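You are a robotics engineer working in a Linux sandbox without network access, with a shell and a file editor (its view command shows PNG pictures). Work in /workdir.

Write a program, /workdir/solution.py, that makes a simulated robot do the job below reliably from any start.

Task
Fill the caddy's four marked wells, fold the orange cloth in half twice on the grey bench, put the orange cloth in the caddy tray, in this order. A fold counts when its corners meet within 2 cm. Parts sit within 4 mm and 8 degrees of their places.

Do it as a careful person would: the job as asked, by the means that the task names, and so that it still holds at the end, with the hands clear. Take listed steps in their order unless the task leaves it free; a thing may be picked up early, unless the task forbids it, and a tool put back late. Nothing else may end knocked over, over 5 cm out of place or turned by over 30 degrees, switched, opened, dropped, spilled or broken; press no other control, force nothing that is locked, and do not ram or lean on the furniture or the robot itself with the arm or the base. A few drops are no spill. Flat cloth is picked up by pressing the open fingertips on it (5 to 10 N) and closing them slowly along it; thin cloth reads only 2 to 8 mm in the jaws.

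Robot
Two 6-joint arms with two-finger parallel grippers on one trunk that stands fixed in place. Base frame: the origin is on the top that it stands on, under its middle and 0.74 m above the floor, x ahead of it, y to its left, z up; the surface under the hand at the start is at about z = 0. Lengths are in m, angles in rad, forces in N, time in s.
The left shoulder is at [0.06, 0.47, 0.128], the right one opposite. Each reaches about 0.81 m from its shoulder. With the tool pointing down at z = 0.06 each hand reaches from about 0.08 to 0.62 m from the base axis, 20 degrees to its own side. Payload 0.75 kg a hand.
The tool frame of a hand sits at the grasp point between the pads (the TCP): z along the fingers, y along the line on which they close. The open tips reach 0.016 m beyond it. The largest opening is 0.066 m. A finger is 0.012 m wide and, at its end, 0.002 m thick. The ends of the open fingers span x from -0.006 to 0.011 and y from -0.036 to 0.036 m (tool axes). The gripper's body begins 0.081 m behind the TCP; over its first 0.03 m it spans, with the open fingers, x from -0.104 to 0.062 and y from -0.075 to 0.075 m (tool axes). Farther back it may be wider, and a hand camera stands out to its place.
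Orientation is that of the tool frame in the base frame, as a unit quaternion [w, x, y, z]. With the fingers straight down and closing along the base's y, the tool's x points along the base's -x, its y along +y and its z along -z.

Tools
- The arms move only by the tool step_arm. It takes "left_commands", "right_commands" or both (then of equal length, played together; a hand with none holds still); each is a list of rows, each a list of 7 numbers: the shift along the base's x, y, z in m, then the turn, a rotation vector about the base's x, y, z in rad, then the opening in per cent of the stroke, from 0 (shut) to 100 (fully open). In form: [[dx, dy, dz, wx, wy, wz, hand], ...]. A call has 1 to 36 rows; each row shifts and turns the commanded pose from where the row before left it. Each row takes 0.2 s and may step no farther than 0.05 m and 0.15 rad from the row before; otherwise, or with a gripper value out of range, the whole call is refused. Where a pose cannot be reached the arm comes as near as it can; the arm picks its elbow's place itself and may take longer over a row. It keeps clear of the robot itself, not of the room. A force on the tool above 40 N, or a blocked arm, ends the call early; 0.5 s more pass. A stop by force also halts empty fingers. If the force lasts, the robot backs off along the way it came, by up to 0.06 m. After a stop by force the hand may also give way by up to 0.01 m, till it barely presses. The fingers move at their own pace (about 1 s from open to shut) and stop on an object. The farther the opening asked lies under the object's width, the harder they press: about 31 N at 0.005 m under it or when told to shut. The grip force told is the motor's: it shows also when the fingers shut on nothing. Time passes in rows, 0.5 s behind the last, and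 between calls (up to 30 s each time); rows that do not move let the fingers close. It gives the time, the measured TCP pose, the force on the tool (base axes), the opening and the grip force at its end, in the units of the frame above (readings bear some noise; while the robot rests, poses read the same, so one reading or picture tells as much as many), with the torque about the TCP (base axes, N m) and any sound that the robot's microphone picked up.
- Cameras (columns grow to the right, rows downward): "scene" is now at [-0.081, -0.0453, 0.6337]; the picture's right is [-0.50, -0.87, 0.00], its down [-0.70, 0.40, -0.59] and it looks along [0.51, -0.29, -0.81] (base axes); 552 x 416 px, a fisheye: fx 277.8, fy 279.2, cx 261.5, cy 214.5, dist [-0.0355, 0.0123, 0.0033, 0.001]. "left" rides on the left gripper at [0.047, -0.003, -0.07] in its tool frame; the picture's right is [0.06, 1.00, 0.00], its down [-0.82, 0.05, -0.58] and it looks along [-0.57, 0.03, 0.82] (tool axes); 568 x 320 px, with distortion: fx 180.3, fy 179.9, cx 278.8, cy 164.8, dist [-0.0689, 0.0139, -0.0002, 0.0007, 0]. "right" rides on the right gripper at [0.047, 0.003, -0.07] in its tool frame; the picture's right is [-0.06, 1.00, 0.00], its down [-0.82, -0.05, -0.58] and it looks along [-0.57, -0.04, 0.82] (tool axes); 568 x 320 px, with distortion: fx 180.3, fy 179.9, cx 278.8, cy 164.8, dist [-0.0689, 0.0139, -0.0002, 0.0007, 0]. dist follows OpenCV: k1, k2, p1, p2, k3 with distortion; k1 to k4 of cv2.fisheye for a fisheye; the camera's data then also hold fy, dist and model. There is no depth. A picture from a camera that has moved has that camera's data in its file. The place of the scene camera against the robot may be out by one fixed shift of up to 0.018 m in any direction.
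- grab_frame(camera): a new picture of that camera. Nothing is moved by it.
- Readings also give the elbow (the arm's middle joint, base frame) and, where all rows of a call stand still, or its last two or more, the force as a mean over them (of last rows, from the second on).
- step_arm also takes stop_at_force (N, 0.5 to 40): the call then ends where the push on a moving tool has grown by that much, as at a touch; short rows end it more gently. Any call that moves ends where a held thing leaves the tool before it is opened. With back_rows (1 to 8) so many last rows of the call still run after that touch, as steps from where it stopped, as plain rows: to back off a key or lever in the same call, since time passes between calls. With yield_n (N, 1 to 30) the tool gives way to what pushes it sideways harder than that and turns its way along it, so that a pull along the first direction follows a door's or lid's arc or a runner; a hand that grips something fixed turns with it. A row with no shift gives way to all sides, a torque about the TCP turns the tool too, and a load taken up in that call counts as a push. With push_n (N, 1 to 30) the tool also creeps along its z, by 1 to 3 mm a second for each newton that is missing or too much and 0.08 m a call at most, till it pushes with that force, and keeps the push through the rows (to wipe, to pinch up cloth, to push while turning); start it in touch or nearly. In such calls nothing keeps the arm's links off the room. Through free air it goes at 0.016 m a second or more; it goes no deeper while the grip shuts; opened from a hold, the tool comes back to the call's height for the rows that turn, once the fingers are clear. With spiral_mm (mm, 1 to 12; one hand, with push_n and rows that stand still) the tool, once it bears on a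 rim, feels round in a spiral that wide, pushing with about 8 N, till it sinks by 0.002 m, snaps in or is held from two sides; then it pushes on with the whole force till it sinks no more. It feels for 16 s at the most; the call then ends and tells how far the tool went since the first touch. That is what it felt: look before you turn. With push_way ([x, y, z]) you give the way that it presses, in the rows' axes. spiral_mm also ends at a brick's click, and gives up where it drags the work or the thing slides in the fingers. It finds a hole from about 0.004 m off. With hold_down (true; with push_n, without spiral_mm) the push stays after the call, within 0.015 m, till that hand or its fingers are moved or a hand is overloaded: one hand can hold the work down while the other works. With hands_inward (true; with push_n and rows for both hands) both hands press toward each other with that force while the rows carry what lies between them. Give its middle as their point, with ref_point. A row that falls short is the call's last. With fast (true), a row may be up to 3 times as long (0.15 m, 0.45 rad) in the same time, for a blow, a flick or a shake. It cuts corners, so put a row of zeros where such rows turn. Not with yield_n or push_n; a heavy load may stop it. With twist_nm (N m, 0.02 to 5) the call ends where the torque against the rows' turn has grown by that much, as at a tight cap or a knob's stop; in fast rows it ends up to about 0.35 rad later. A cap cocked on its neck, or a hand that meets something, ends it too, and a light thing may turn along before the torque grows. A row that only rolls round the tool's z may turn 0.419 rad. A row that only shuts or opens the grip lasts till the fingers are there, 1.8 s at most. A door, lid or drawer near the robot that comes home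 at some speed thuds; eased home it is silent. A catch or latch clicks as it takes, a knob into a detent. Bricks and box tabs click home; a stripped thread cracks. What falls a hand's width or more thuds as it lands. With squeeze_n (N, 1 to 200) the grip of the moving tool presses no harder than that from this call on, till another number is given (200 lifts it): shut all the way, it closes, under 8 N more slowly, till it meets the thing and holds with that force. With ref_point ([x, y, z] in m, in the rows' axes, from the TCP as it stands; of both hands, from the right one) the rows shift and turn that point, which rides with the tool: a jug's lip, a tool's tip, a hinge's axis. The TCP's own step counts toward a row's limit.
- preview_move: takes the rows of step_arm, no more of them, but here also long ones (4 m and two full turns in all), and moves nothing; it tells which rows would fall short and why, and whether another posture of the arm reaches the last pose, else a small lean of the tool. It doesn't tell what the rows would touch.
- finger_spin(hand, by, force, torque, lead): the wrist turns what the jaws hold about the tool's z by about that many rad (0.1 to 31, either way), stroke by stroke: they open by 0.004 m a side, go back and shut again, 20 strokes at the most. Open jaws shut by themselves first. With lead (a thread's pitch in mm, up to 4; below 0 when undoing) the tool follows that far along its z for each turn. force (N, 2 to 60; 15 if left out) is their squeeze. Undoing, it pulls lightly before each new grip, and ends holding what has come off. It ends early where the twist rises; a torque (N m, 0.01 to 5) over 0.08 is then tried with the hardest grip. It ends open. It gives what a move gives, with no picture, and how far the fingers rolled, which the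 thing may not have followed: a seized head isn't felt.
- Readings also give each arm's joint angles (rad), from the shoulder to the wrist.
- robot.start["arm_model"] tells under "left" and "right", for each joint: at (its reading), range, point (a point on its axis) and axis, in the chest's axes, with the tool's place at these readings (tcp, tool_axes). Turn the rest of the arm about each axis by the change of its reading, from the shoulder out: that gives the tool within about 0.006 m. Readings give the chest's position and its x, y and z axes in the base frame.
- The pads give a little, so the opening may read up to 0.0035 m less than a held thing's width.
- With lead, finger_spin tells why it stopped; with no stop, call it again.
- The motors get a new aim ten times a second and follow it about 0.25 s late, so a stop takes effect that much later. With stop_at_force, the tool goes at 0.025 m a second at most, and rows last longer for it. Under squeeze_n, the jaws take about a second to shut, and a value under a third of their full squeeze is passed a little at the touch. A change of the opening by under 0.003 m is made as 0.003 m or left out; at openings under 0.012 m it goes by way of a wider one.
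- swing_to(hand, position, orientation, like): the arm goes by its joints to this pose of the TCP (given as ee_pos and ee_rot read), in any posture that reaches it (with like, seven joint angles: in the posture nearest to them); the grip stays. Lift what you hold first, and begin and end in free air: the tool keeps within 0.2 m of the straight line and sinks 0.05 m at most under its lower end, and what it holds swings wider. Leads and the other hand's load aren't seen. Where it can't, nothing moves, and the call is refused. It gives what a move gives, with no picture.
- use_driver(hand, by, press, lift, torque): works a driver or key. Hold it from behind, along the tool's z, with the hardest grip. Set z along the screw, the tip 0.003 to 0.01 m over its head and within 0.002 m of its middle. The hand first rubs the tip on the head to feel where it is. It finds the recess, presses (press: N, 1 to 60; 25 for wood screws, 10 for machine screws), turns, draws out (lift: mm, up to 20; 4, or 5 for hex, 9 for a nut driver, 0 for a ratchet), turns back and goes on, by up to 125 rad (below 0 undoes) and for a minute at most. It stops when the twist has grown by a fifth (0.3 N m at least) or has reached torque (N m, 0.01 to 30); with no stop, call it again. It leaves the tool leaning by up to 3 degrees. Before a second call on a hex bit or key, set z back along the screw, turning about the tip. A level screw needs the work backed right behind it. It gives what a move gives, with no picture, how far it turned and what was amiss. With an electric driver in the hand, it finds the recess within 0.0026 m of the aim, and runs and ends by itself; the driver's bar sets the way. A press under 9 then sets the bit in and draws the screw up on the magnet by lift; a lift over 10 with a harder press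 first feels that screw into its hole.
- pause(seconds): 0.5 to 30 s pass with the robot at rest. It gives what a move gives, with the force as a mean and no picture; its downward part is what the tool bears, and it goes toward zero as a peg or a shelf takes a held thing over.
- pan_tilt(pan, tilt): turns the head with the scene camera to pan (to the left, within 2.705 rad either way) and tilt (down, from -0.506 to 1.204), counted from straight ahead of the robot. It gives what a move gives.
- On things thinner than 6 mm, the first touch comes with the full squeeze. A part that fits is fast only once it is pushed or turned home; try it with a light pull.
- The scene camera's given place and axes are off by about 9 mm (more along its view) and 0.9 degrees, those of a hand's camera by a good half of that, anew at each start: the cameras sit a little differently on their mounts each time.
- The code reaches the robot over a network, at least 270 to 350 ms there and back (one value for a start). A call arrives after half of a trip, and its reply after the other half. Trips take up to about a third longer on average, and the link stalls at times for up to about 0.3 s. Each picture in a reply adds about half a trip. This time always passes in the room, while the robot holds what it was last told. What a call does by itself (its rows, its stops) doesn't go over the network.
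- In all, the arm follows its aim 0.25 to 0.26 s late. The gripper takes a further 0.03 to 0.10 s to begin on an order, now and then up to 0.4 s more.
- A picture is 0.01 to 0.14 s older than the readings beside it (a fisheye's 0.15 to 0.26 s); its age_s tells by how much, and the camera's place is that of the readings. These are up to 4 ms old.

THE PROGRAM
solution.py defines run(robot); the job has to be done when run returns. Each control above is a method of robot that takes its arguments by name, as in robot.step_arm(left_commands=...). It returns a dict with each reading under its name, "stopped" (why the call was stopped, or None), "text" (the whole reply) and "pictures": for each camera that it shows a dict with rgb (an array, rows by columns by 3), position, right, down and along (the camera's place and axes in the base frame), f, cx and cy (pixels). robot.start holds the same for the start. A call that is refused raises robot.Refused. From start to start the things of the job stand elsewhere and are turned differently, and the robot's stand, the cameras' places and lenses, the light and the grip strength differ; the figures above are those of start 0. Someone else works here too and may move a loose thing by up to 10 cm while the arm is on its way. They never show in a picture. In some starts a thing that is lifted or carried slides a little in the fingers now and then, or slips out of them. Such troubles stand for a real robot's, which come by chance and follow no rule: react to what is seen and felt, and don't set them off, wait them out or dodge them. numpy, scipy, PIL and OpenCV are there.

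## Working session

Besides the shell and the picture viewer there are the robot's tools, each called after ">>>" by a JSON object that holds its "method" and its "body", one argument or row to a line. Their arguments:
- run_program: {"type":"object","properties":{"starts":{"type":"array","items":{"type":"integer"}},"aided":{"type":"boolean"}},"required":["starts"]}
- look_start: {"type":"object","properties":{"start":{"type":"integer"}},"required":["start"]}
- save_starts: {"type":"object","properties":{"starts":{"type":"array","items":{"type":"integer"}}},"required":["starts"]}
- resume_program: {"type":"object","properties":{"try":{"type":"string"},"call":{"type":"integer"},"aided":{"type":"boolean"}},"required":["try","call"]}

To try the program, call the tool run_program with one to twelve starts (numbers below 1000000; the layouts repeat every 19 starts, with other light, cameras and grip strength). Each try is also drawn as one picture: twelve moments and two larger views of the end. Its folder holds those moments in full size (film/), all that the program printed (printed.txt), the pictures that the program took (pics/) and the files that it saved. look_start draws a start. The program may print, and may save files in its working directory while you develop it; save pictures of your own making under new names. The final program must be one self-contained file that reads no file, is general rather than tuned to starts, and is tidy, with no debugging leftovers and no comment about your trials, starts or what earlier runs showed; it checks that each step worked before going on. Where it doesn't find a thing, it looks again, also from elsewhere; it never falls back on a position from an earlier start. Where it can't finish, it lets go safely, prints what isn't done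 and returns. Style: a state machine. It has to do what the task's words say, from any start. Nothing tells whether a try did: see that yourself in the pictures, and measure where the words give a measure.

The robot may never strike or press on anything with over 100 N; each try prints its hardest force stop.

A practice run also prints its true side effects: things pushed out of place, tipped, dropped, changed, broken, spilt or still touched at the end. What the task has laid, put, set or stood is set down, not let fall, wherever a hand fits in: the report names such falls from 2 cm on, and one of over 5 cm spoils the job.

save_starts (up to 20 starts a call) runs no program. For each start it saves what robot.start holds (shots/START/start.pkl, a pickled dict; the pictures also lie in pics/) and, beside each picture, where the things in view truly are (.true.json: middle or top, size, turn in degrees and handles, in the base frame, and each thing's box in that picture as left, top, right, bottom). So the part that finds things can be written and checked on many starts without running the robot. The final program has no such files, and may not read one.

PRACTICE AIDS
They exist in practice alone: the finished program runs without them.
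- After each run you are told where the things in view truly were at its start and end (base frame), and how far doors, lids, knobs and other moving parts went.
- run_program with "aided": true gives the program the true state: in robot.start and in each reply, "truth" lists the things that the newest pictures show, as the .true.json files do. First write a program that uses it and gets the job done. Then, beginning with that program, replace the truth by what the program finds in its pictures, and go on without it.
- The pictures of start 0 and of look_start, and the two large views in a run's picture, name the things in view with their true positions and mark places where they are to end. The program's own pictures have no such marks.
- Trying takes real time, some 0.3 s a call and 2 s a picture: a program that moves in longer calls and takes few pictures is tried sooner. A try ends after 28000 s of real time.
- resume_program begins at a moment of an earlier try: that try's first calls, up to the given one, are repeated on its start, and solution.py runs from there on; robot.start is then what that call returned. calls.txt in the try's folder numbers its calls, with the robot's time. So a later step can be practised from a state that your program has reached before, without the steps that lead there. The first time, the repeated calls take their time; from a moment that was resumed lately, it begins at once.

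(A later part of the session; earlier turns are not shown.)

```bash
cd /workdir; cat dev/p5_cloth.py dev/p7_dbg.py
```

```text
# ---------------------------------------------------------------- the cloth

SIDE = 0.275                # length of the cloth's edges
INSET = 0.022               # an edge is pinched this far from its end
BITE = 0.035                # the length of cloth that a pinch gathers
JAWS = 0.06                 # the opening at which a pinch begins
END_SPAN = 0.08             # about as far apart the fingertips hold the end of the strip that the first fold makes
PITCH = 0.65                # how far the fingers point back when they let an edge go
VAGUE = 0.05                # a corner with a score this low is no more than a point on an edge

Corner = namedtuple("Corner", "score tip inward")
Edge = namedtuple("Edge", "flaw left right middle span out")      # its corners as one sees them from outside
Pinch = namedtuple("Pinch", "cost corner axes")


def fit_line(points):
    """The middle of the points, their direction from the first to the last, and how far they stray from it."""
    middle = points.mean(0)
    _, spread, axes = np.linalg.svd(points - middle, full_matrices=False)
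    return middle, axes[0] * np.sign(axes[0] @ (points[-1] - points[0])), spread[1] / np.sqrt(len(points))


def crossing(a, along_a, b, along_b):
    return a + along_a * np.cross(b - a, along_b)[2] / (np.cross(along_a, along_b)[2] + 1e-12)


class Outline:
    """The cloth's outline on the bench as one picture shows it, counter-clockwise in even steps."""

    STEP = 0.002

    def __init__(self, view, middle, half, cell):
        self.plan = plan = Plan(middle, half, cell, 0.002)
        orange = np.uint8(plan.lay(view, view.mask("orange", 1.2) & view.free) > 0.5)
        contours = cv2.findContours(orange, cv2.RETR_EXTERNAL, cv2.CHAIN_APPROX_NONE)[0]
        contour = max(contours, key=cv2.contourArea, default=np.zeros((1, 1, 2), np.int32))
        self.area = cv2.contourArea(contour) * cell ** 2
        if self.area < 3e-4:
            raise Setback("the cloth is not in sight")
        points = gaussian_filter1d(plan.place(contour[::-1, 0]), 1.0, axis=0, mode="wrap")
        length = np.r_[0, np.cumsum(np.linalg.norm(np.diff(points, axis=0), axis=1))]
        steps = np.arange(0, length[-1], self.STEP)
        self.points = np.c_[np.interp(steps, length, points[:, 0]), np.interp(steps, length, points[:, 1]), 0 * steps]
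        clear = cv2.erode(np.uint8(view.free), np.ones((7, 7), np.uint8), borderValue=0)
        self.seen = view.holds(clear, view.project(self.points))
        self.seen &= np.abs(self.points - middle)[:, :2].max(1) < half - 3 * cell
        self.middle = level(plan.place(np.argwhere(plan.fill(self.points))[:, ::-1].mean(0)))
        self.view = view  #D

    def arm(self, index, side, length):
        """The outline that leads off a point to one side, as far as it is seen."""
        indices = (index + side * np.arange(2, int(length / self.STEP))) % len(self.points)
        return self.points[indices[np.cumprod(self.seen[indices]) > 0]]

    def corners(self, length=0.045):
        """The outline's tips, in its order; the score is near 1 for a sharp right angle between straight edges."""
        ahead, behind = (unit(np.roll(self.points, shift, axis=0) - self.points) for shift in (-7, 7))
        bend = np.arctan2(np.cross(-behind, ahead)[:, 2], (-behind * ahead).sum(1))
        corners = []
        for index in np.flatnonzero((bend > 0.6) & (bend == maximum_filter1d(bend, 13, mode="wrap")) & self.seen):
            arms = [self.arm(index, side, length) for side in (1, -1)]
            if min(map(len, arms)) < 6:
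                continue
            (a, along_a, stray_a), (b, along_b, stray_b) = map(fit_line, arms)
            tip, angle = crossing(a, along_a, b, along_b), np.arccos(np.clip(along_a @ along_b, -1, 1))
            blunt = np.linalg.norm(tip - self.points[index])
            flaws = np.array([(angle - 1.53) / 0.3, stray_a / 0.002, stray_b / 0.002, blunt / 0.007])
            tip = tip if blunt < 0.006 else self.points[index]
            corners.append(Corner(1 / (1 + flaws @ flaws), tip, unit(along_a + along_b)))
        return corners

    def beyond(self, corner, out, aside, reach):
        """How far beyond a supposed corner the edge that faces out lies, at its end aside; NaN if it is not seen."""
        normals = np.cross(unit(np.roll(self.points, -4, axis=0) - np.roll(self.points, 4, axis=0)), UP)
        gaps, places = np.array([out, aside]) @ (self.points - corner).T
        edge = self.seen & (normals @ out > 0.85) & (np.abs(gaps) < reach) & (places > -0.09) & (places < reach)
        return np.median(gaps[edge][np.argsort(-places[edge])[:20]]) if edge.sum() > 7 else np.nan

    def edge(self, left, right):
        """The outline from one corner to another; the flaw is near 0 for a straight edge between square corners."""
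        start, end = (np.linalg.norm(self.points - corner.tip, axis=1).argmin() for corner in (left, right))
        points = np.roll(self.points, -start, axis=0)[:(end - start) % len(self.points) + 1]
        along = unit(right.tip - left.tip)
        out = np.cross(along, UP)
        bow = np.abs((points - left.tip) @ out).max()
        slants = np.arccos(np.clip([along @ left.inward, -along @ right.inward], -1, 1))
        flaw = (bow / 0.015) ** 2 + (((slants - 0.75) / 0.25) ** 2).sum() + 0.3 * (1 / left.score + 1 / right.score - 2)
        return Edge(flaw, left, right, (left.tip + right.tip) / 2, np.linalg.norm(right.tip - left.tip), out)

    def hems(self, limit=3.5):
        """The edges that seem to be a whole side of the cloth, best first. Ripples shorten an opened cloth's sides."""
        edges = [self.edge(*pair) for pair in permutations(self.corners(), 2)]
        slack = 0.03 if self.area > 0.75 * SIDE ** 2 else 0.018
        edges = [edge._replace(flaw=edge.flaw + max((edge.span - SIDE) / 0.015, (SIDE - edge.span) / slack) ** 2)
                 for edge in edges]
        return sorted((edge for edge in edges if edge.flaw < limit), key=first)

    def stretches(self):
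        """The straight parts of the outline that begin at a corner; long ones from good corners first."""
        edges = []
        for corner, side in product(self.corners(), (1, -1)):
            points = self.arm(np.linalg.norm(self.points - corner.tip, axis=1).argmin(), side, 0.25)
            while len(points) * self.STEP > 0.14 and fit_line(points)[2] > 0.004:
                points = points[:-3]
            if len(points) * self.STEP > 0.14:
                along = fit_line(points)[1]
                edge = self.edge(*(corner, Corner(VAGUE, points[-1], unit(side * np.cross(UP, along) - along)))[::side])
                edges.append(edge._replace(flaw=-corner.score - 3 * edge.span))
        return sorted(edges, key=first)

    def is_folded(self, times):
        """Whether the outline is that of the cloth folded in half once, or twice."""
        spans = np.sort([side.span for side in self.sides()])
        sizes = SIDE / np.array([2, 2, times, times])
        return np.abs(spans / sizes - 1.1).max() < 0.35 and abs(self.area / (sizes[0] * sizes[3]) - 1.02) < 0.25

    def sides(self):
        """The edges of the least rectangle round the outline."""
        tips = np.c_[cv2.boxPoints(cv2.minAreaRect(np.float32(self.points[:, :2]))), np.zeros(4)]
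        alongs = unit(np.roll(tips, -1, 0) - tips)
        corners = [Corner(1.0, *corner) for corner in zip(tips, unit(alongs - np.roll(alongs, 1, 0)))]
        return [self.edge(*pair) for pair in zip(corners, corners[1:] + corners[:1])]


def facing(axes):
    """The way that a hand's camera faces."""
    return unit(np.cross(axes[:, 1], UP))


def sweep_of(plan):
    """The way into the cloth along the line of the jaws."""
    jaws = unit(level(plan.axes[:, 1]))
    return jaws * np.sign(jaws @ plan.corner.inward)


def pinch_at(plan, bite=BITE):
    """The pose with one fingertip on the cloth beside the corner and the other on the bench beyond the edge.

    A leaning finger stands on one end of its tip."""
    toe = TIP + [np.clip(-0.025 * plan.axes[2, 0], 0.0, 0.005), 0, 0]
    return plan.corner.tip + INSET * facing(plan.axes) + (bite - JAWS / 2) * sweep_of(plan) - plan.axes @ toe, plan.axes


def lean_for(span):
    """How far the hands lean apart so that their bodies keep clear of each other, with the fingertips that near."""
    return np.interp(span, (0.07, 0.15, 0.22), (0.66, 0.42, 0.12))


def room_cost(hand, tcp, axes, obstacles):
    """Lower for more room round the open hand and a more natural posture; infinite where it cannot be done."""
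    if not (reachable(hand, tcp, axes, 0.58) and reachable(hand, tcp + 0.03 * UP, axes)):
        return np.inf
    near = np.vstack([obstacles[np.linalg.norm(obstacles[:, :2] - tcp[:2], axis=1) < 0.22], POLE])
    room = clearance(tcp + hand_points(STROKE) @ axes.T, near)
    return 0.3 * spin_of(hand, (tcp, axes)) ** 2 + max(0.0, 0.02 - room) ** 2 / 1e-4 if room > 0.003 else np.inf


def pinches(hand, corner, other, obstacles):
    """The ways to pinch an edge at one end, facing the other, with both fingertips on the bench."""
    plans = []
    for skew, lean in product((0.0, 0.25, -0.25), (0.0, 0.15, -0.15, 0.3, -0.3, 0.45, 0.6)):
        plan = Pinch(0.0, corner, tool_axes(bearing(other.tip - corner.tip) + skew, lean))
        cost = 16 * skew ** 2 + 3 * (lean - 0.1) ** 2 + room_cost(hand, *pinch_at(plan), obstacles)
        plans.append(plan._replace(cost=cost))
    return plans


def pinch_pair(edge, obstacles):
    """Pinches for both hands at an edge's ends, or None."""
    pairs = [(left.cost + right.cost, left, right) for a, b in ((edge.left, edge.right), (edge.right, edge.left))
             if unit(a.tip - b.tip)[1] > -0.15
             for left, right in product(pinches("left", a, b, obstacles), pinches("right", b, a, obstacles))]
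    for cost, *plans in sorted(pairs, key=first):
        if cost < 6 and apart(*map(pinch_at, plans)):
            return dict(zip(HANDS, plans))
    return None


def left_of(along):
    """The way across a track that is to the robot's left."""
    return np.cross(UP, along) * np.sign(along[0])


def abreast(middle, along, span, pitch=0.0):
    """The poses of both hands that hold an edge across a direction, their fingertips that far apart.

    The fingers are pitched back against that direction. A hand leans farther aside where its arm would fall short."""
    left, poses, least = left_of(along), {}, lean_for(span)
    for hand, outside in zip(HANDS, (left, -left)):
        for lean in np.linspace(least, min(least + 0.3, 0.7), 7):
            axes = turn(pitch * np.cross(UP, along)) @ tool_axes(bearing(-outside), lean)
            poses[hand] = (middle + span / 2 * outside - axes @ TIP, axes)
            if np.linalg.norm(poses[hand][0] - WRIST_TO_TCP * axes[:, 2] - SHOULDER[hand]) < 0.58:
                break
    return poses


def flip_cost(end, along, obstacles):
    """The cost of folding the strip over from the end that has its middle there."""
    places = [end + 0.005 * along] + [end + (x - end[0]) * along + 0.02 * UP for x in (0.2, 0.39)]
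    return 20 * end[1] + sum(room_cost(hand, *pose, obstacles)
                             for place in places for hand, pose in abreast(place, along, END_SPAN).items())
import time, pickle  #D
np.set_printoptions(precision=4, suppress=True, linewidth=220)  #D
DBG = dict(n=0, file=None, truth=None, count=0)  #D
def log(*a):  #D
    DBG["file"] = DBG["file"] or open("log.txt", "w")  #D
    print(f"#{DBG['n']}", *a, file=DBG["file"], flush=True)  #D
def draw(view, pixels, save=False, colour=(0, 255, 255), k=2):  #D
    if not hasattr(view, "im"): view.im = cv2.resize(np.uint8(np.clip(view.rgb * 170, 0, 255))[..., ::-1].copy(), None, fx=k, fy=k, interpolation=cv2.INTER_CUBIC)  #D
    for p in np.clip(pixels, -999, 999): cv2.circle(view.im, (int((p[0] + .5) * k), int((p[1] + .5) * k)), 1, colour, -1)  #D
    cv2.imwrite(f"d{DBG['n']:04d}.jpg", view.im)  #D
def keep(name, image): cv2.imwrite(f"{name}{DBG['n']:04d}.jpg", image)  #D
class Spy:  #D
    def __init__(s, robot): s.r, s.start, s.Refused, s.f = robot, robot.start, robot.Refused, open("data.pkl", "wb"); DBG["truth"] = robot.start.get("truth"); s.fix()  #D
    def fix(s):  #D
        if "left" not in (s.start.get("pictures") or {}) or "right" not in s.start["pictures"] or "left_ee_pos" not in s.start:  #D
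            s.start = dict(s.pause(seconds=0.5)); s.start["pictures"] = {h: s.grab_frame(camera=h)["pictures"][h] for h in HANDS}  #D
    def __getattr__(s, name):  #D
        def call(**k):  #D
            r = getattr(s.r, name)(**k); DBG["n"] += 1  #D
            if r.get("truth"): DBG["truth"] = r["truth"]  #D
            q = {a: v for a, v in r.items() if a != "pictures"}; q["pictures"] = {c: {a: v for a, v in p.items() if a != "rgb"} for c, p in (r.get("pictures") or {}).items()}  #D
            pickle.dump(dict(n=DBG["n"], name=name, k=k, r=q), s.f); s.f.flush()  #D
            return r  #D
        return call  #D
def truth(name="orange cloth"): return next((t for t in DBG["truth"] or [] if t["name"] == name), None)  #D
def show(outline, corners=(), marks=(), name="c"):  #D
    plan = outline.plan; k = 420 / plan.size; im = cv2.resize(np.uint8(np.clip(plan.lay(outline.view, outline.view.rgb) * 170, 0, 255))[..., ::-1].transpose(1, 0, 2)[::-1, ::-1].copy(), None, fx=k, fy=k, interpolation=cv2.INTER_CUBIC)  #D
    px = lambda p: tuple(int(v) for v in (plan.size - 0.5 - plan.cells(p)[::-1]) * k)  #D
    for i, c in enumerate(corners):  #D
        cv2.line(im, px(c.tip), px(c.tip - 0.015 * c.inward), (255, 0, 0), 1); cv2.putText(im, f"{c.score:.2f}"[1:], px(c.tip - 0.02 * c.inward), 0, 0.4, (255, 0, 0), 1)  #D
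    for m in marks: cv2.circle(im, px(m), 4, (0, 0, 255), 1)  #D
    t = truth()  #D
    if t:  #D
        for i, c in enumerate(t["own_corners"]): cv2.putText(im, str(i), tuple(np.add(px(np.array(c)), (-4, 4))), 0, 0.4, (0, 110, 0), 1)  #D
        log("TRUTH", t["lies_open"], np.array(t["own_corners"]).ravel())  #D
    keep(name, im)  #D
def snap(view, name): keep(name, cv2.cvtColor(np.uint8(np.clip(view.rgb * 170, 0, 255)), cv2.COLOR_RGB2BGR))  #D
def T(tag):  #D
    t = truth()  #D
    if t:  #D
        c = np.array(t["own_corners"]); d = np.linalg.norm(c[:, None] - c, axis=2) * 1000  #D
        log("T", tag, t["lies_open"], t["top_z"], " ".join(str(np.round(1000 * p).astype(int)) for p in c), "meet", sorted(int(d[i, j]) for i in range(4) for j in range(i) if d[i, j] < 70))  #D
def near_truth(p):  #D
    t = truth()  #D
    if t:  #D
        c = np.array(t["own_corners"]) - p; i = np.linalg.norm(c, axis=1).argmin(); return int(i), np.round(1000 * c[i]).astype(int)  #D
```

```bash
cd /workdir; cat dev/p8_job.py
```

```text
# ---------------------------------------------------------------- the job

PARK = {"left": (np.array([0.22, 0.5, 0.25]), tool_axes(0.0)), "right": (np.array([0.25, -0.47, 0.25]), tool_axes(0.0))}
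LOOKOUTS = (("right", (0.28, -0.2, 0.3)), ("left", (0.28, 0.15, 0.3)), ("right", (0.45, -0.2, 0.26)),
            ("left", (0.45, 0.15, 0.26)))
SLIDES = [(slid, turned) for turned in (0.0, 0.2, -0.2, 0.45, -0.45)        # how a part may have moved in the fingers
          for slid in (0.0, 0.007, 0.014, 0.021, 0.028, 0.035, 0.042, -0.007)]
PART_TRIES = 12
SETBACKS = 16


class Wells:
    """A state machine: each state does one step, checks it and returns the state that follows."""

    def __init__(self, robot):
        self.arms = Arms(robot)
        self.caddy = None
        self.caddy_seen = None          # the caddy as the scene camera has it
        self.caddy_error = None         # the caddy as the right hand has it, in the axes of caddy_seen
        self.parts = {}                 # where each part was last seen
        self.seated = set()
        self.stowed = False             # whether the cloth was seen to lie in the tray
        self.misses = []                # (part, place) where a closer look did not find it
        self.tries = Counter()
        self.move = None                # the move under way
        self.held = None                # pose of the held part in tool axes
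        self.clutter = np.zeros((0, 4))

    # ------------------------------------------------------------ shared steps

    def obstacles(self, but=None):
        rows = [POLE, self.clutter] + [footprint(part, pose) for part, pose in self.parts.items() if part is not but]
        if self.caddy is not None:
            corners = self.caddy.outline(margin=-0.004)
            for a, b in zip(corners, np.roll(corners, 1, axis=0)):
                rows += [[[*spot[:2], 0.004, Caddy.TOP]] for spot in np.linspace(a, b, 12)]
        return np.vstack(rows)

    def travel(self, hand, goal, load=None, but=None, step=0.045):
        """Takes a hand, with the points of its load (tool axes), to a pose over whatever stands between."""
        points = hand_points(self.arms.opening[hand])
        points = points if load is None else np.vstack([points, load])
        self.arms.move({hand: route(hand, self.arms.pose[hand], goal, points, self.obstacles(but))}, step)

    def park(self):
        arms, paths = self.arms, {}
        for hand in HANDS:
            arms.unwind(hand, PARK[hand])
            tcp, axes = arms.pose[hand]
            if np.linalg.norm(tcp - PARK[hand][0]) > 0.04:
                start = (level(tcp, max(tcp[2], 0.2)), axes)
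                poses = route(hand, start, PARK[hand], hand_points(STROKE), self.obstacles())
                paths[hand] = [start] + poses + poses[-1:] * (4 - len(poses))
        if paths:
            arms.move(paths, 0.048)

    def overview(self):
        """Parks the hands and takes a scene picture, in which the caddy is found anew."""
        self.park()
        for pan in (0.0, -0.45, 0.45):
            self.arms.head(pan, 1.0)
            view = self.arms.look("scene")
            if self.seated:
                middle, yaws, spread = self.caddy.origin, self.caddy.yaw + np.arange(-0.6, 0.61, 0.15), 0.16
            else:
                middle, yaws, spread = np.array([0.38, -0.1, 0.0]), np.arange(0, 6.28, 0.17), 0.33
            score, caddy = Caddy.search(view, middle, yaws, spread, self.tries["tray"] > 0)
            log("overview caddy", score)  #D
            if score > 0.3:
                yaws = caddy.yaw + np.arange(-0.15, 0.16, 0.02)
                self.caddy_seen = Caddy.search(view, caddy.origin, yaws, 0.02, self.tries["tray"] > 0)[1]
                self.place_caddy(self.caddy_seen)
                return view
        raise Setback("the caddy is not in sight")

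    def place_caddy(self, caddy):
        self.caddy = caddy
        self.parts.update({part: caddy.seat(part) for part in self.seated})

    def correct_caddy(self):
        """Places the caddy where the right hand will find it, by how far off the scene camera was before."""
        seen, error = self.caddy_seen, self.caddy_error
        if error:
            self.place_caddy(Caddy(seen.at(error.origin), seen.axes @ error.axes))

    def map_clutter(self, view, but_cloth=False):
        """Notes where the bench is not bare, leaving out the caddy and the parts."""
        plan = Plan((0.36, 0.0), 0.62, 0.004)
        known = np.any([view.mask("teal", 0.5)] + [part.cover(view, pose, 0.008) for part, pose in self.parts.items()], 0)
        if but_cloth:
            cloth = cv2.morphologyEx(np.uint8(view.mask("orange")), cv2.MORPH_OPEN, np.ones((4, 4), np.uint8))
            known |= cv2.dilate(cloth, np.ones((9, 9), np.uint8)) > 0
        busy = plan.lay(view, ((view.sat > 0.14) | (view.val < 0.55)) & ~known) > 0.5
        busy &= plan.fill(self.caddy.outline(margin=0.03)) == 0
        busy &= (plan.points[..., 0] > 0.08) & (plan.points[..., 0] < WALL_X - 0.03)
        spots, counts = np.unique(np.round(plan.points[busy][:, :2] / 0.02), axis=0, return_counts=True)
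        spots = 0.02 * spots[counts > 2]
        soft = view.holds(view.mask("orange"), view.project(np.c_[spots, np.zeros(len(spots))]))
        self.clutter = np.c_[spots, np.full(len(spots), 0.01), np.where(soft, 0.03, 0.042)]

    # ------------------------------------------------------------ filling the wells

    def locate(self, view, part):
        """Looks for a part anywhere in a picture but in its well, standing or lying; gives the fit and its pose."""
        def doubt(spot):
            failed = sum(other is part and np.linalg.norm(level(spot - place)) < 0.08 for other, place in self.misses)
            return 0.15 * failed + (0.3 if abs(spot[1]) > 0.42 else 0) + (1 if abs(spot[1]) > 0.7 else 0)

        free = view.free
        view.free = free & ~np.any([other.cover(view, self.caddy.seat(other), 0.006) for other in self.seated] + [~free], 0)
        score, pose = part.search(view, doubt)
        if score < 0.6 or self.tries[part]:
            fallen = part.search(view, doubt, lying=True)
            log("lying", fallen)  #D
            score, pose = max((score, pose), (fallen[0] - 0.05, fallen[1]), key=first)
        view.free = free
        log("locate", part.name, score, pose)  #D
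        return score, pose

    def in_well(self, view, part):
        """How well the picture fits the part standing in its well."""
        free, view.free = view.free, view.free & ~view.mask("teal", 0.5)
        score, _ = part.slide(view, self.caddy.seat(part), 0.007, 0.001)
        view.free = free
        log("in_well", part.name, score)  #D
        return score

    def survey(self):
        """Finds the caddy and the parts. One that was seated may be hidden; it counts unless it is seen elsewhere."""
        view = self.overview()
        self.parts = {}
        for part in PARTS:
            inside = self.in_well(view, part)
            score, pose = self.locate(view, part) if inside < 0.4 else (0.0, None)
            if score > (0.65 if part in self.seated else 0.35) and (
                    inside < 0.15 or np.linalg.norm(pose.foot - self.caddy.seat(part).foot) > 0.02):
                self.seated.discard(part)
                self.parts[part] = pose
            elif inside > 0.15:
                self.seated.add(part)
        self.place_caddy(self.caddy)
        self.map_clutter(view)
        if len(self.seated) == len(PARTS):
            return None if self.tries["tray"] else self.survey_cloth
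        if self.tries["setback"] >= SETBACKS:
            return None
        return self.choose_part if len(self.parts) == len(PARTS) else self.search_bench

    def search_bench(self):
        """Looks through the hand cameras for the parts that the scene camera does not show."""
        for hand, point in LOOKOUTS:
            missing = [part for part in PARTS if part not in self.parts]
            if missing:
                self.arms.opening[hand] = STROKE
                self.travel(hand, (np.array(point), tool_axes(outward(hand, np.array(point)), 0.1)))
                view = self.arms.look(hand)
                for part in missing:
                    score, pose = self.locate(view, part)
                    if score > 0.3:
                        self.parts[part] = pose
                self.park()
        return self.choose_part

    def plan_for(self, part):
        """Straight into the well if that is comfortable, else first to a better place or back onto its foot."""
        pose, obstacles = self.parts[part], self.obstacles(part)
        if pose.axis[2] < 0.7:
            spots = free_spots(obstacles, self.caddy, level(pose.foot), 4)
            move = plan_move(part, pose, [Pose(spot, UP) for spot in spots], HANDS, (0.95, 1.05, 1.15), obstacles)
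            turned = [Pose(spot + part.radius * UP - part.grip * axis, axis) for spot in spots[:2] for axis in ring(10)]
            if not np.isfinite(move.cost):
                turned = [goal for goal in turned if any(
                    best_grasp(hand, part, goal, 1.0, obstacles)[0] < 5 for hand in HANDS)]
                move = plan_move(part, pose, turned, HANDS, (1.57, 1.3, 1.85, 1.05, 2.1), obstacles)
            return move
        move = plan_move(part, pose, [self.caddy.seat(part)], ["right"], (0.2, 0.1, 0.0, 0.3, 0.4, 0.5, 0.6), obstacles)
        if move.cost > 6:
            spots = free_spots(obstacles, self.caddy, np.array([0.25, -0.1, 0.0]), 3)
            goals = [Pose(spot, UP) for spot in spots if np.linalg.norm(spot - pose.foot) > 0.06]
            relay = plan_move(part, pose, goals, HANDS, (0.2, 0.0, 0.4, 0.6, 0.8), obstacles)
            move = min(move, relay._replace(cost=relay.cost + 6 + 3 * self.tries[part]), key=first)
        return move

    def choose_part(self):
        """Takes the far wells first, so that the hand camera has the empty ones under it."""
        waiting = [part for part in self.parts if part not in self.seated and self.tries[part] < PART_TRIES]
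        for part in sorted(waiting, key=lambda part: -np.linalg.norm(self.caddy.seat(part).foot - SHOULDER["right"])):
            self.move = self.plan_for(part)
            log("plan", part.name, self.move.cost, self.move.hand, self.move.goal)  #D
            if np.isfinite(self.move.cost):
                self.tries[part] += 1
                return self.approach_part
        return None

    def see_part(self, view, part, tracking):
        """Finds a loose part in a hand camera's picture, where it was last seen or near there."""
        def upright(pose):
            return np.r_[pose.axis[:2] / 0.05, pose.foot[2] / 0.012]

        def fallen(pose):
            return np.r_[pose.axis[2] / 0.1, (pose.foot[2] - part.radius) / 0.012]

        last = self.parts[part]
        best = part.fit(view, last, upright if last.axis[2] > 0.7 else fallen) if tracking else (0.0, None)
        for lying in (False, True):
            if best[0] < 0.5:
                score, pose = part.search(view, lambda spot: int(np.linalg.norm(level(spot - last.foot)) > 0.18), lying)
                if score > 0.35:
                    best = max(best, part.fit(view, pose, fallen if lying else upright), key=first)
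        log("see_part", part.name, best)  #D
        if best[1]: draw(view, part.edges(view, best[1])[1])  #D
        return best[1] if best[0] > 0.4 else None

    def approach_part(self):
        """Looks at the part from above and from close by, and plans anew if it is not as it was planned for."""
        _, part, hand, axes, _, _ = self.move
        arms = self.arms
        if np.linalg.norm(arms.pose[other_hand(hand)][0] - PARK[other_hand(hand)][0]) > 0.04:
            self.park()
        arms.opening[hand] = STROKE
        for close in (False, True):
            last = self.parts[part]
            tcp = grasp_at(part, last, axes)
            if close:
                arms.move({hand: [(level(tcp, arms.pose[hand][0][2]), axes), (tcp + 0.04 * UP, axes)]}, 0.025, 1.0)
            else:
                self.travel(hand, (tcp + 0.095 * axes[:, 2] / axes[2, 2], axes))
            pose = self.see_part(arms.look(hand), part, close)
            if pose is None:
                self.misses.append((part, last.foot))
                return self.survey
            self.parts[part] = pose
            moved = np.linalg.norm(level(pose.foot - last.foot))
            if moved > (0.015 if close else 0.05) or pose.axis @ last.axis < 0.97:
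                arms.shift({hand: 0.06 * close * UP})
                return self.choose_part
        return self.grip_part

    def grip_part(self):
        _, part, hand, axes, _, _ = self.move
        arms, pose = self.arms, self.parts[part]
        if pose.axis[2] < 0.7:
            axes = turn(np.cross(axes[:, 1], unit(axes[:, 1] - pose.axis * (axes[:, 1] @ pose.axis)))) @ axes
        tcp = grasp_at(part, pose, axes)
        arms.opening[hand] = min(STROKE, part.width + 0.02)
        arms.move({hand: [(level(tcp, arms.pose[hand][0][2]), axes), (tcp, axes)]}, 0.015, 1.0)
        arms.settle({hand: tcp}, np.zeros(3), np.array([0.002, 0.002, 0.003]))
        tcp, axes = arms.pose[hand]
        self.held = Pose((pose.foot - tcp) @ axes * [1, 0, 1], unit(pose.axis @ axes * [1, 0, 1]))
        arms.grip({hand: part.width + 0.004})
        arms.grip({hand: 0.0})
        self.check_grip()
        self.tries["seat"] = 0
        return self.carry_part

    def check_grip(self):
        if self.arms.gap(self.move.hand) < 0.008:
            raise Setback(f"the {self.move.part.name} is not in the fingers")

    def see_held(self, view, lowered=False, jolted=False):
        """Measures how the part sits in the fingers, where it may have slid or turned; gives its pose.

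        The mouth of the well is left out if it may hide the foot, or if the foot is as dark as the well."""
        self.check_grip()
        part, (tcp, axes) = self.move.part, self.arms.pose[self.move.hand]
        last = Pose(tcp + axes @ self.held.foot, axes @ self.held.axis)
        up = (tcp - last.foot) @ last.axis
        free = view.free
        if lowered or part.colours[0] == "black":
            view.free = free & ~self.caddy.mouth(view, part)
        best = (part.agreement(view, last) + part.overlap(view, last) + 0.06, last)
        for slid, turned in SLIDES:
            if best[0] < (1.7 if jolted else 1.1) or slid == turned == 0:
                axis = turn(turned * axes[:, 1]) @ last.axis
                guess = Pose(last.foot + up * last.axis - (up + slid) * axis, axis)

                def prior(pose):
                    off = pose.foot - guess.foot + (up + slid) * (pose.axis - axis)
                    return np.r_[off @ axes / [0.004, 0.0015, 0.008], (pose.axis - axis) @ axes / [0.06, 0.04, 0.06]]

                share, pose = part.fit(view, guess, prior)
                best = max(best, (share + part.overlap(view, pose) - 3 * abs(slid) - 0.3 * abs(turned), pose), key=first)
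        pose = best[1] if best[0] > 0.6 else last
        log("see_held", round(best[0], 2), (1000 * self.held.foot).round(1), "->", (1000 * (pose.foot - tcp) @ axes).round(1), np.degrees(pose.axis @ axes).round(1))  #D
        draw(view, part.edges(view, pose)[1])  #D
        self.held = Pose((pose.foot - tcp) @ axes, pose.axis @ axes)
        view.free = free & ~part.cover(view, pose)
        return pose

    def holding_at(self, foot, axis, axes):
        """The tool pose near these axes that puts the held part's foot and axis there."""
        axes = turn(np.cross(axes @ self.held.axis, axis)) @ axes
        return foot - axes @ self.held.foot, axes

    def load(self):
        """Points round both ends of the held part (tool axes)."""
        part, (foot, axis) = self.move.part, self.held
        return np.vstack([end + part.radius * ring(8) @ frame(axis).T for end in (foot, foot + part.height * axis)])

    def carry_part(self):
        """Lifts the part, finds the caddy through the hand's camera and takes the part over its well."""
        _, part, hand, _, axes, goal = self.move
        arms = self.arms
        arms.shift({hand: 0.05 * UP}, 0.015)
        self.see_held(arms.look(hand))
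        if np.linalg.norm(goal.foot - self.caddy.seat(part).foot) > 0.001:
            return self.stand_part
        self.correct_caddy()
        lean = lean_of(self.holding_at(goal.foot, UP, axes)[1])
        if not self.caddy_error or self.tries[part] > 1:
            self.place_caddy(self.look_for_caddy(0.15, 0.04)[1][-1])
        self.see_caddy(*self.look_for_caddy(0.08, -0.01), 0.01)
        seat = self.caddy.seat(part)
        if np.linalg.norm(seat.foot - goal.foot) > 0.05:
            cost, axes = best_grasp(hand, part, seat, lean, self.obstacles(part))
            if not np.isfinite(cost):
                raise Setback("the well is out of reach")
        self.travel(hand, self.holding_at(seat.foot + 0.05 * seat.axis, seat.axis, axes), self.load(), part, 0.02)
        return self.align_part

    def look_for_caddy(self, height, back):
        """Takes the held part that high over its well and that far short of it; gives a picture and guesses."""
        _, part, hand, _, axes, _ = self.move
        tcp, axes = self.holding_at(self.caddy.seat(part).foot + height * UP, UP, axes)
        axes = turn(max(lean_of(axes) - 0.22, 0.0) * axes[:, 1]) @ axes
        tcp = tcp + back * unit(level(axes[:, 0]))
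        while np.linalg.norm(tcp - WRIST_TO_TCP * axes[:, 2] - SHOULDER[hand]) > 0.58:
            tcp = tcp - 0.01 * way(outward(hand, tcp))
        self.travel(hand, (tcp, axes), self.load(), part, 0.03)
        view = self.arms.look(hand)
        self.see_held(view)
        score, found = Caddy.search(view, self.caddy.origin, self.caddy.yaw + np.arange(-0.6, 0.61, 0.05), 0.13)
        log("caddy search", score, found and found.origin - self.caddy.origin)  #D
        return view, [self.caddy] + [found] * (score > 0.04)

    def see_caddy(self, view, guesses, leeway):
        """Fits the caddy in a hand camera's picture, leaving out what the parts in its wells cover."""
        def fit(guess):
            view.free = ~np.any([~free] + [part.cover(view, guess.seat(part), 0.002) for part in self.seated], 0)
            return guess.fit(view, self.move.part.well, leeway)

        free = view.free
        count, caddy = max(map(fit, guesses), key=first)
        if count < 45 and leeway > 0.003:
            shifted = [Caddy(guess.origin + shift, guess.axes) for guess in guesses
                       for shift in np.vstack([0.007 * ring(6), 0.015 * ring(10)])]
            count, caddy = max((count + 3, caddy), *map(fit, shifted), key=first)
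        log("see_caddy", count, caddy.at(Caddy.WELLS[self.move.part.well]), np.degrees(caddy.axes[:2, 2]).round(1))  #D
        draw(view, view.project(caddy.at(caddy.edges(caddy.local(view.origin))[0])))  #D
        draw(view, caddy.match(view, 2)[1], colour=(0, 0, 255))  #D
        if count < 20 and leeway > 0.003:
            raise Setback("the wells cannot be made out")
        if count >= 10:
            self.place_caddy(caddy)

    def see_offset(self, leeway, **how):
        """From one picture of both: the held part's foot and axis against the mouth of its well (caddy axes)."""
        view = self.arms.look(self.move.hand)
        pose = self.see_held(view, **how)
        self.see_caddy(view, [self.caddy], leeway)
        miss, axis = self.caddy.local(pose.foot) - Caddy.WELLS[self.move.part.well], pose.axis @ self.caddy.axes
        log("OFFSET", (1000 * miss).round(1), np.degrees(axis[:2]).round(1))  #D
        return miss, np.linalg.norm(axis[:2])

    def align_part(self):
        """Brings the foot just over the well, upright."""
        part, hand, arms = self.move.part, self.move.hand, self.arms
        for look in range(6):
            miss, lean = self.see_offset(0.002 if look else 0.006, jolted=not look and self.tries["seat"] > 0)
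            if look and np.linalg.norm(miss[:2]) < 0.0008 + 0.0002 * look and 0.001 < miss[2] < 0.009 and lean < 0.06:
                break
            mouth, up = self.caddy.at(Caddy.WELLS[part.well]), self.caddy.axes[:, 2]
            if lean > 0.03 or np.linalg.norm(miss[:2]) > 0.008:
                arms.move({hand: [self.holding_at(mouth + 0.018 * up, up, arms.pose[hand][1])]}, 0.015, 1.0)
            arms.settle({hand: mouth + 0.005 * up}, self.held.foot, np.array([0.0006, 0.0006, 0.002]), run_up=True)
        return self.seat_part

    def seat_part(self):
        """Lowers the part into the well, every other time feeling for it, and lets go only when it is seen to be in."""
        part, hand, arms = self.move.part, self.move.hand, self.arms
        self.tries["seat"] += 1
        if self.tries["seat"] % 2:
            arms.shift({hand: -0.016 * UP}, 0.003)
        else:
            arms.press({hand: [0.0] * 3}, 6, spiral_mm=5)
            log("SPIRAL", arms.reply["text"][:300])  #D
        miss, _ = self.see_offset(0.002, lowered=True)
        if miss[2] > -0.004 or np.linalg.norm(miss[:2]) > 0.003 - 0.45 * miss[2]:
            arms.shift({hand: 0.04 * UP}, 0.01)
            self.tries[part] += 1
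            if self.tries[part] >= PART_TRIES:
                raise Setback(f"the {part.name} does not go into its well")
            return self.align_part
        arms.shift({hand: -(Caddy.TOP - Caddy.FLOOR + miss[2] + 0.001) * UP}, 0.004)
        self.seated.add(part)
        self.parts[part] = self.caddy.seat(part)
        self.caddy_error = Caddy(self.caddy_seen.local(self.caddy.origin), self.caddy_seen.axes.T @ self.caddy.axes)
        return self.release_part

    def stand_part(self):
        """Sets the held part down on the bench."""
        _, part, hand, _, axes, goal = self.move
        self.travel(hand, self.holding_at(goal.foot + 0.035 * UP, goal.axis, axes), self.load(), part, 0.03)
        self.see_held(self.arms.look(hand))
        self.arms.move({hand: [self.holding_at(goal.foot + 0.012 * UP, goal.axis, axes)]}, 0.01, 1.0)
        self.arms.touch([hand], 3)
        self.parts[part] = goal
        return self.release_part

    def release_part(self):
        hand, arms = self.move.hand, self.arms
        self.held = None
        arms.grip({hand: self.move.part.width + 0.014}, 3)
        arms.shift({hand: 0.09 * UP}, 0.02)
        return self.survey

    # ------------------------------------------------------------ setbacks

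    def recover(self):
        """Puts back a part that is still held, frees the hands and starts from a new look."""
        arms = self.arms
        if self.held is not None:
            arms.grip({self.move.hand: 0.0})
        if self.held is not None and arms.gap(self.move.hand) > 0.008:
            if self.move.goal is self.parts[self.move.part]:
                return self.lower_part
            self.move = self.move._replace(place=self.move.pick, goal=self.parts[self.move.part])
            arms.shift({self.move.hand: 0.04 * UP}, 0.02)
            self.see_held(arms.look(self.move.hand))
            return self.stand_part
        self.held = None
        arms.grip({hand: max(arms.gap(hand), 0.045) for hand in HANDS})
        return self.survey

    def lower_part(self):
        """The last resort for a held part: straight down until it rests."""
        self.held = None
        self.arms.touch([self.move.hand], 3)
        return self.release_part
```

```bash
cd /workdir; cat dev/p3_arms.py dev/p4_parts.py; cat dev/build.sh
```

```text
# ---------------------------------------------------------------- the robot

class Setback(Exception):
    """A step did not go as planned."""


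class Arms:
    """Moves the soft arms to absolute poses, closing the loop on their readings, and takes pictures."""

    def __init__(self, robot):
        self.robot, self.reply = robot, robot.start
        self.pose, self.opening, self.mount, self.offsets = {}, {}, {}, {}
        self.take(robot.start)
        self.aim = dict(self.pose)
        for hand in HANDS:
            tcp, axes = self.pose[hand]
            view = View(robot.start["pictures"][hand])
            self.opening[hand] = STROKE if self.gap(hand) > 0.05 else 0.0
            self.mount[hand] = ((view.origin - tcp) @ axes, view.axes @ axes)
            self.offsets[hand] = [finger_offset(view, tcp, axes, self.gap(hand))]

    def take(self, reply):
        self.reply = reply
        for hand in HANDS:
            w, x, y, z = reply[hand + "_ee_rot"]
            self.pose[hand] = (np.array(reply[hand + "_ee_pos"], float), Rotation.from_quat([x, y, z, w]).as_matrix())

    def gap(self, hand):
        return self.reply[hand + "_finger_gap"]

    def squeeze(self, hand):
        return self.reply[hand + "_finger_force"]

    def point(self, hand, local):
        tcp, axes = self.pose[hand]
        return tcp + axes @ local

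    def play(self, rows, **options):
        """Plays rows of (shift, turn, opening in m); a stop that was not asked for is a setback."""
        for begin in range(0, len(next(iter(rows.values()))), 36):
            commands = {hand + "_commands": [[*map(float, row[:6]), float(np.clip(100 * row[6] / STROKE, 0, 100))]
                                             for row in rows[hand][begin:begin + 36]] for hand in rows}
            self.take(self.robot.step_arm(**commands, **options))
            if self.reply["stopped"]:
                log("STOP", self.reply["stopped"])  #D
                self.aim.update({hand: self.pose[hand] for hand in rows})
                if "spiral_mm" in options:
                    return
                raise Setback(self.reply["stopped"])

    def move(self, paths, step=0.04, trust=0.5, rest=0, **options):
        """Runs each hand through its list of poses. The share trust of the present lag is taken to last."""
        rows = {hand: [] for hand in paths}
        for hand in paths:
            (aim, axes), (tcp, read) = self.aim[hand], self.pose[hand]
            self.aim[hand] = (aim + trust * (tcp - aim), turn(trust * turn_between(axes, read)) @ axes)
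        for goals in zip(*paths.values()):
            goals = [within_reach(hand, *goal) for hand, goal in zip(paths, goals)]
            legs = {hand: np.r_[goal - self.aim[hand][0], turn_between(self.aim[hand][1], axes)]
                    for hand, (goal, axes) in zip(paths, goals)}
            count = 1 + int(max(max(np.linalg.norm(leg[:3]) / step, np.linalg.norm(leg[3:]) / 0.14)
                                for leg in legs.values()))
            for hand, goal in zip(paths, goals):
                rows[hand] += [np.r_[legs[hand] / count, self.opening[hand]]] * count
                self.aim[hand] = goal
        for hand in paths:
            rows[hand] += [np.r_[np.zeros(6), self.opening[hand]]] * rest
        self.play(rows, **options)
        for hand in paths: log("   move", hand, self.aim[hand][0], "lag", (1000 * (self.pose[hand][0] - self.aim[hand][0])).round(1), np.degrees(turn_between(self.aim[hand][1], self.pose[hand][1])).round(1), "F", self.reply[hand + "_wrist_force"], self.gap(hand), self.squeeze(hand))  #D
        if any(np.linalg.norm(self.aim[hand][0] - self.pose[hand][0]) > 0.05 for hand in paths):
            log(self.reply["text"])  #D
            self.aim.update({hand: self.pose[hand] for hand in paths})
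            raise Setback("the arm fell short of its aim")

    def shift(self, shifts, step=0.04, **options):
        """Shifts the command of each hand by so much, whatever its lag."""
        self.move({hand: [(self.aim[hand][0] + by, self.aim[hand][1])] for hand, by in shifts.items()},
                  step=step, trust=0.0, **options)

    def jacobian(self, hand):
        """The shift and turn of the tool (rows) for a turn of each joint (columns)."""
        (tcp, axes), elbow = self.pose[hand], np.array(self.reply[hand + "_elbow"])
        wrist = tcp - WRIST_TO_TCP * axes[:, 2]
        fore, across = unit(wrist - elbow), way(outward(hand, wrist) + np.pi / 2)
        joints = ((UP, SHOULDER[hand]), (across, SHOULDER[hand]), (across, elbow),
                  (fore, wrist), (unit(np.cross(fore, axes[:, 2])), wrist), (axes[:, 2], wrist))
        return np.array([np.r_[np.cross(axis, tcp - point), axis] for axis, point in joints]).T

    def run_up(self, hand, by):
        """Poses to the command shifted by so much, with each joint arriving the way it turns when the tool sinks."""
        jacobian, (aim, axes) = self.jacobian(hand), self.aim[hand]
        sides = np.sign(np.linalg.lstsq(jacobian, np.r_[-UP, 0, 0, 0], rcond=None)[0] + [0.2, 9, 0, 0.1, 0, 0.1])
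        back = -jacobian @ (sides * SLACK)
        return [(aim + by + back[:3], turn(back[3:]) @ axes)] * 2 + [(aim + by, axes)]

    def settle(self, goals, local, tolerance, tries=3, run_up=False):
        """Nudges the hands until the point local (tool axes) of each reads at its goal.

        A run-up takes the play out of the joints, so that the hand can go on straight down from there."""
        for attempt in range(tries):
            misses = {hand: goal - self.point(hand, local) for hand, goal in goals.items()}
            log("   settle", [(1000 * m).round(1) for m in misses.values()])  #D
            if all(np.linalg.norm(miss / tolerance) < 1 for miss in misses.values()) and (attempt or not run_up):
                return
            misses = {hand: miss * min(1, 0.02 / np.linalg.norm(miss)) for hand, miss in misses.items()}
            if run_up:
                self.move({hand: self.run_up(hand, miss) for hand, miss in misses.items()}, 0.014, 0.0)
            else:
                self.shift(misses, 0.008)

    def grip(self, openings, rows=1):
        """Changes the openings over so many rows."""
        self.work_jaws({hand: np.linspace(self.opening[hand], goal, rows + 1)[1:] for hand, goal in openings.items()})

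    def work_jaws(self, ramps, shifts=None, turns=None, **options):
        """Takes the jaws of each hand through a series of openings, with a shift and a turn of the fingertips for each."""
        rows = {hand: np.c_[np.zeros((len(ramp) + 1, 6)), [*ramp, ramp[-1]]] for hand, ramp in ramps.items()}
        for hand, series in rows.items():
            aim, axes = self.aim[hand]
            series[:-1, 3:6] = turns[hand] if turns else 0.0
            series[:-1, :3] = np.cross(axes @ TIP, series[:-1, 3:6]) + (shifts[hand] if shifts else 0.0)
            self.aim[hand] = (aim + series[:, :3].sum(0), turn(series[:, 3:6].sum(0)) @ axes)
            self.opening[hand] = ramps[hand][-1]
        self.play(rows, **options)
        for hand in ramps: log("   grip", hand, self.gap(hand), self.squeeze(hand), self.pose[hand][0], self.reply[hand + "_wrist_force"])  #D

    def touch(self, hands, force):
        """Lets the hands sink until they press down with that force."""
        for _ in range(12):
            before = {hand: self.pose[hand][0][2] for hand in hands}
            self.press({hand: [self.opening[hand]] * 3 for hand in hands}, force)
            if all(before[hand] - self.pose[hand][0][2] < 0.003 for hand in hands):
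                return
        raise Setback("the hand found nothing to rest on")

    def press(self, ramps, force, **options):
        """Works the jaws while the hands keep pressing down."""
        try:
            self.work_jaws(ramps, push_n=force, push_way=[0, 0, -1], **options)
        finally:
            for hand in ramps:
                self.aim[hand] = (self.pose[hand][0] - (0 if self.reply["stopped"] else 0.008) * UP, self.aim[hand][1])

    def level_jaws(self, hands, force):
        """Rocks each hand both ways on its open fingertips, and leaves it where it stands lowest: on both of them."""
        pivots = {hand: unit(np.cross(self.aim[hand][1][:, 1], UP)) for hand in hands}
        ramps, heights = {hand: [self.opening[hand]] * 3 for hand in hands}, []
        for angle in (-ROCK, 2 * ROCK):
            self.press(ramps, force, turns={hand: np.outer([0.5, 0.5, 0], angle * pivots[hand]) for hand in hands})
            heights.append({hand: self.point(hand, TIP)[2] for hand in hands})
        misses = {hand: np.clip((heights[0][hand] - heights[1][hand]) / self.opening[hand], -ROCK, ROCK) for hand in hands}
        self.press(ramps, force, turns={hand: np.outer([0.5, 0.5, 0], (misses[hand] - ROCK) * pivots[hand]) for hand in hands})
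        for hand in hands: log("level", hand, [round(1000 * h[hand], 1) for h in heights], round(1000 * self.point(hand, TIP)[2], 1), "miss %.3f y_z %.3f" % (misses[hand], self.pose[hand][1][2, 1]))  #D

    def look(self, camera):
        """A picture; that of a hand has its mounting error taken out and the fingers marked."""
        view = View(self.robot.grab_frame(camera=camera)["pictures"][camera])
        if camera in HANDS:
            place, facing = self.mount[camera]
            axes = Rotation.from_matrix(view.axes.T @ facing).as_matrix()
            tcp, offsets = view.origin - axes @ place, self.offsets[camera]
            self.pose[camera] = (tcp, axes)
            if len(offsets) < 3 and self.gap(camera) > STROKE - 0.001:
                offsets.append(finger_offset(view, tcp, axes, self.gap(camera)))
                log("offsets", offsets)  #D
            view.origin = view.origin - axes @ max(offsets, key=lambda offset: offset[1])[0]
            view.free = ~finger_cover(view, tcp, axes, self.gap(camera))
        return view

    def unwind(self, hand, pose):
        """Swings an arm whose wrist has gone over through its straight posture to a pose, in the posture of the start."""
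        if self.reply[hand + "_joint angles"][5] < 0:
            log("UNWIND", hand)  #D
            with suppress(Setback):
                self.move({hand: [(level(self.pose[hand][0], pose[0][2]), self.pose[hand][1])]})
            x, y, z, w = Rotation.from_matrix(pose[1]).as_quat()
            self.take(self.robot.swing_to(hand=hand, position=list(pose[0]), orientation=[w, x, y, z],
                                          like=list(self.robot.start[hand + "_joint angles"])))
            self.aim[hand] = self.pose[hand]

    def head(self, pan, tilt):
        self.take(self.robot.pan_tilt(pan=pan, tilt=tilt))


# ---------------------------------------------------------------- room for the hands

def hand_points(gap):
    """Points on the outside of a gripper with its camera (tool axes)."""
    sections = [(0.016, -0.002, 0.008, 0.002), (0.002, -0.008, 0.013, 0.007), (-0.012, -0.012, 0.016, 0.011),
                (-0.026, -0.016, 0.019, 0.016), (-0.04, -0.02, 0.023, 0.021), (-0.053, -0.024, 0.03, 0.034),
                (-0.07, -0.024, 0.03, 0.04)]
    fingers = [[x, side * (gap / 2 + y), z] for z, back, front, thick in sections
               for x in (back, front) for y in (0, thick) for side in (-1, 1)]
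    body = [[x, y, -0.085] for x in np.linspace(-0.104, 0.062, 8) for y in np.linspace(-0.075, 0.075, 7)
            if x > -0.05 or abs(y) < 0.03]
    camera = [[x, y, z] for x, z in ((0.035, -0.06), (0.05, -0.062), (0.066, -0.08)) for y in (-0.022, 0, 0.022)]
    return np.array(fingers + body + camera)


def clearance(points, obstacles):
    """Least distance of points from the bench's back wall and from obstacles, rows of (x, y, radius, top)."""
    beside = np.linalg.norm(points[:, None, :2] - obstacles[:, :2], axis=2) - obstacles[:, 2]
    above = points[:, 2:] - obstacles[:, 3]
    apart = np.where((beside > 0) & (above > 0), np.hypot(beside, above), np.maximum(beside, above))
    return min(apart.min(), WALL_X - points[:, 0].max())


def apart(left, right, margin=0.025):
    """Whether the two grippers keep clear of each other in these poses."""
    a, b = (tcp + hand_points(STROKE) @ axes.T for tcp, axes in (left, right))
    return np.linalg.norm(a[:, None] - b, axis=2).min() > margin


def spin_of(hand, pose):
    """How far the hand is turned from having its camera on the shoulder's side."""
    return wrap(bearing(np.cross(pose[1][:, 1], UP)) - outward(hand, pose[0]))


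def route(hand, start, goal, points, obstacles, margin=0.025):
    """Poses up, across and down that keep points (tool axes) clear of the obstacles and the wrist within its roll."""
    stops, spins = [start, goal], (spin_of(hand, start), spin_of(hand, goal))
    if abs(spins[0] - spins[1]) > 1.5:
        middle = (start[0] + goal[0]) / 2
        stops.insert(1, (middle, tool_axes(outward(hand, middle) + np.mean(spins), 0.2, outward(hand, middle))))
    sweep = np.vstack([a[0] + t * (b[0] - a[0]) + points @ (turn(t * turn_between(a[1], b[1])) @ a[1]).T
                       for a, b in zip(stops, stops[1:]) for t in np.linspace(0, 1, 14)])
    lift = max(0.0, margin - sweep[:, 2].min())
    for obstacle in obstacles[obstacles[:, 3] < TALL]:
        near = np.linalg.norm(sweep[:, :2] - obstacle[:2], axis=1) < obstacle[2] + margin
        lift = max(lift, obstacle[3] + margin - sweep[near, 2].min(initial=1.0))
    return [(point + lift * UP, axes) for point, axes in stops] + [goal]

# ---------------------------------------------------------------- planning a part's move

Move = namedtuple("Move", "cost part hand pick place goal")
PAD = np.array([0.003, 0.0, 0.0])           # middle of the pads, tool axes


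def grasp_at(part, pose, axes):
    """The TCP that has the pads on a part; on a lying one the tips stay off the bench."""
    tcp = pose.foot + part.grip * pose.axis - axes @ PAD
    return tcp + UP * max(0.0, 0.021 - tcp[2])


def grasp_cost(hand, part, pose, axes, obstacles):
    """Lower for more room round the hand and a more natural posture; infinite where it cannot be done."""
    tcp = grasp_at(part, pose, axes)
    if not (reachable(hand, tcp, axes) and reachable(hand, tcp + 0.1 * UP, axes)):
        return np.inf
    points = tcp + hand_points(part.width + 0.02) @ axes.T
    room = min(clearance(points, obstacles), 0.01 + points[:, 2].min())
    if room < 0.003:
        return np.inf
    strain = 0 if reachable(hand, tcp, axes, 0.555) else 0.5
    return max(0.0, 0.025 - room) ** 2 / 1e-4 + 0.4 * spin_of(hand, (tcp, axes)) ** 2 + strain


def best_grasp(hand, part, pose, lean, obstacles):
    """The cheapest tool axes that hold the part as they would hold a standing one with that lean."""
    if pose.axis[2] > 0.7:
        options = [tool_axes(outward(hand, pose.foot) + spin, lean) for spin in np.arange(-2.4, 2.5, 0.2)]
    else:
        options = [tool_axes(bearing(pose.axis), lean - np.pi / 2)]
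    near = obstacles[np.linalg.norm(obstacles[:, :2] - pose.foot[:2], axis=1) < 0.22 + obstacles[:, 2]]
    near = np.vstack([near, POLE])
    return min(((grasp_cost(hand, part, pose, axes, near), axes) for axes in options), key=first)


def plan_move(part, pose, goals, hands, leans, obstacles):
    """The cheapest way to take a part from its pose to one of the goals."""
    best = Move(np.inf, part, None, None, None, None)
    for hand in hands:
        for lean in leans:
            cost, pick = best_grasp(hand, part, pose, lean, obstacles)
            cost += 3 * (lean - leans[0]) ** 2
            for goal in goals:
                if cost < best.cost:
                    more, place = best_grasp(hand, part, goal, lean, obstacles)
                    if cost + more < best.cost:
                        best = Move(cost + more, part, hand, pick, place, goal)
    return best


def footprint(part, pose):
    """The part as obstacles."""
    spots = pose.foot + pose.axis * np.linspace(0, part.height, 5)[:, None]
    return np.c_[spots[:, :2], np.full(5, part.radius), spots[:, 2] + part.radius * (1 - pose.axis[2])]


def free_spots(obstacles, caddy, wish, count):
    """Places on the bare bench with room round them, near the place wished for and apart from one another."""
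    spots = np.array([[x, y, 0.0] for x in np.arange(0.16, 0.6, 0.02) for y in np.arange(-0.34, 0.36, 0.02)])
    spots = spots[(np.abs(caddy.local(spots)[:, :2]) > [Caddy.HALF_X, Caddy.HALF_Y]).any(1)]
    room = (np.linalg.norm(spots[:, None, :2] - obstacles[:, :2], axis=2) - obstacles[:, 2]).min(1)
    chosen = []
    for index in np.argsort(np.linalg.norm(spots - wish, axis=1) - 6 * np.minimum(room, 0.07)):
        if room[index] > 0.03 and all(np.linalg.norm(spots[index] - spot) > 0.06 for spot in chosen):
            chosen.append(spots[index])
    return chosen[:count]

#!/bin/bash
# build.sh [final]
cd /workdir
if [ "$1" = final ]; then for f in dev/p[1-9]_*.py; do case $f in *dbg*) continue;; esac; grep -v '  #D$' $f; [ $f != dev/p8_job.py ] && echo; done > solution.py
else for f in dev/p[1-9]_*.py $1; do cat $f; echo; done > solution.py; fi
python -c "import solution" && wc -l solution.py
```

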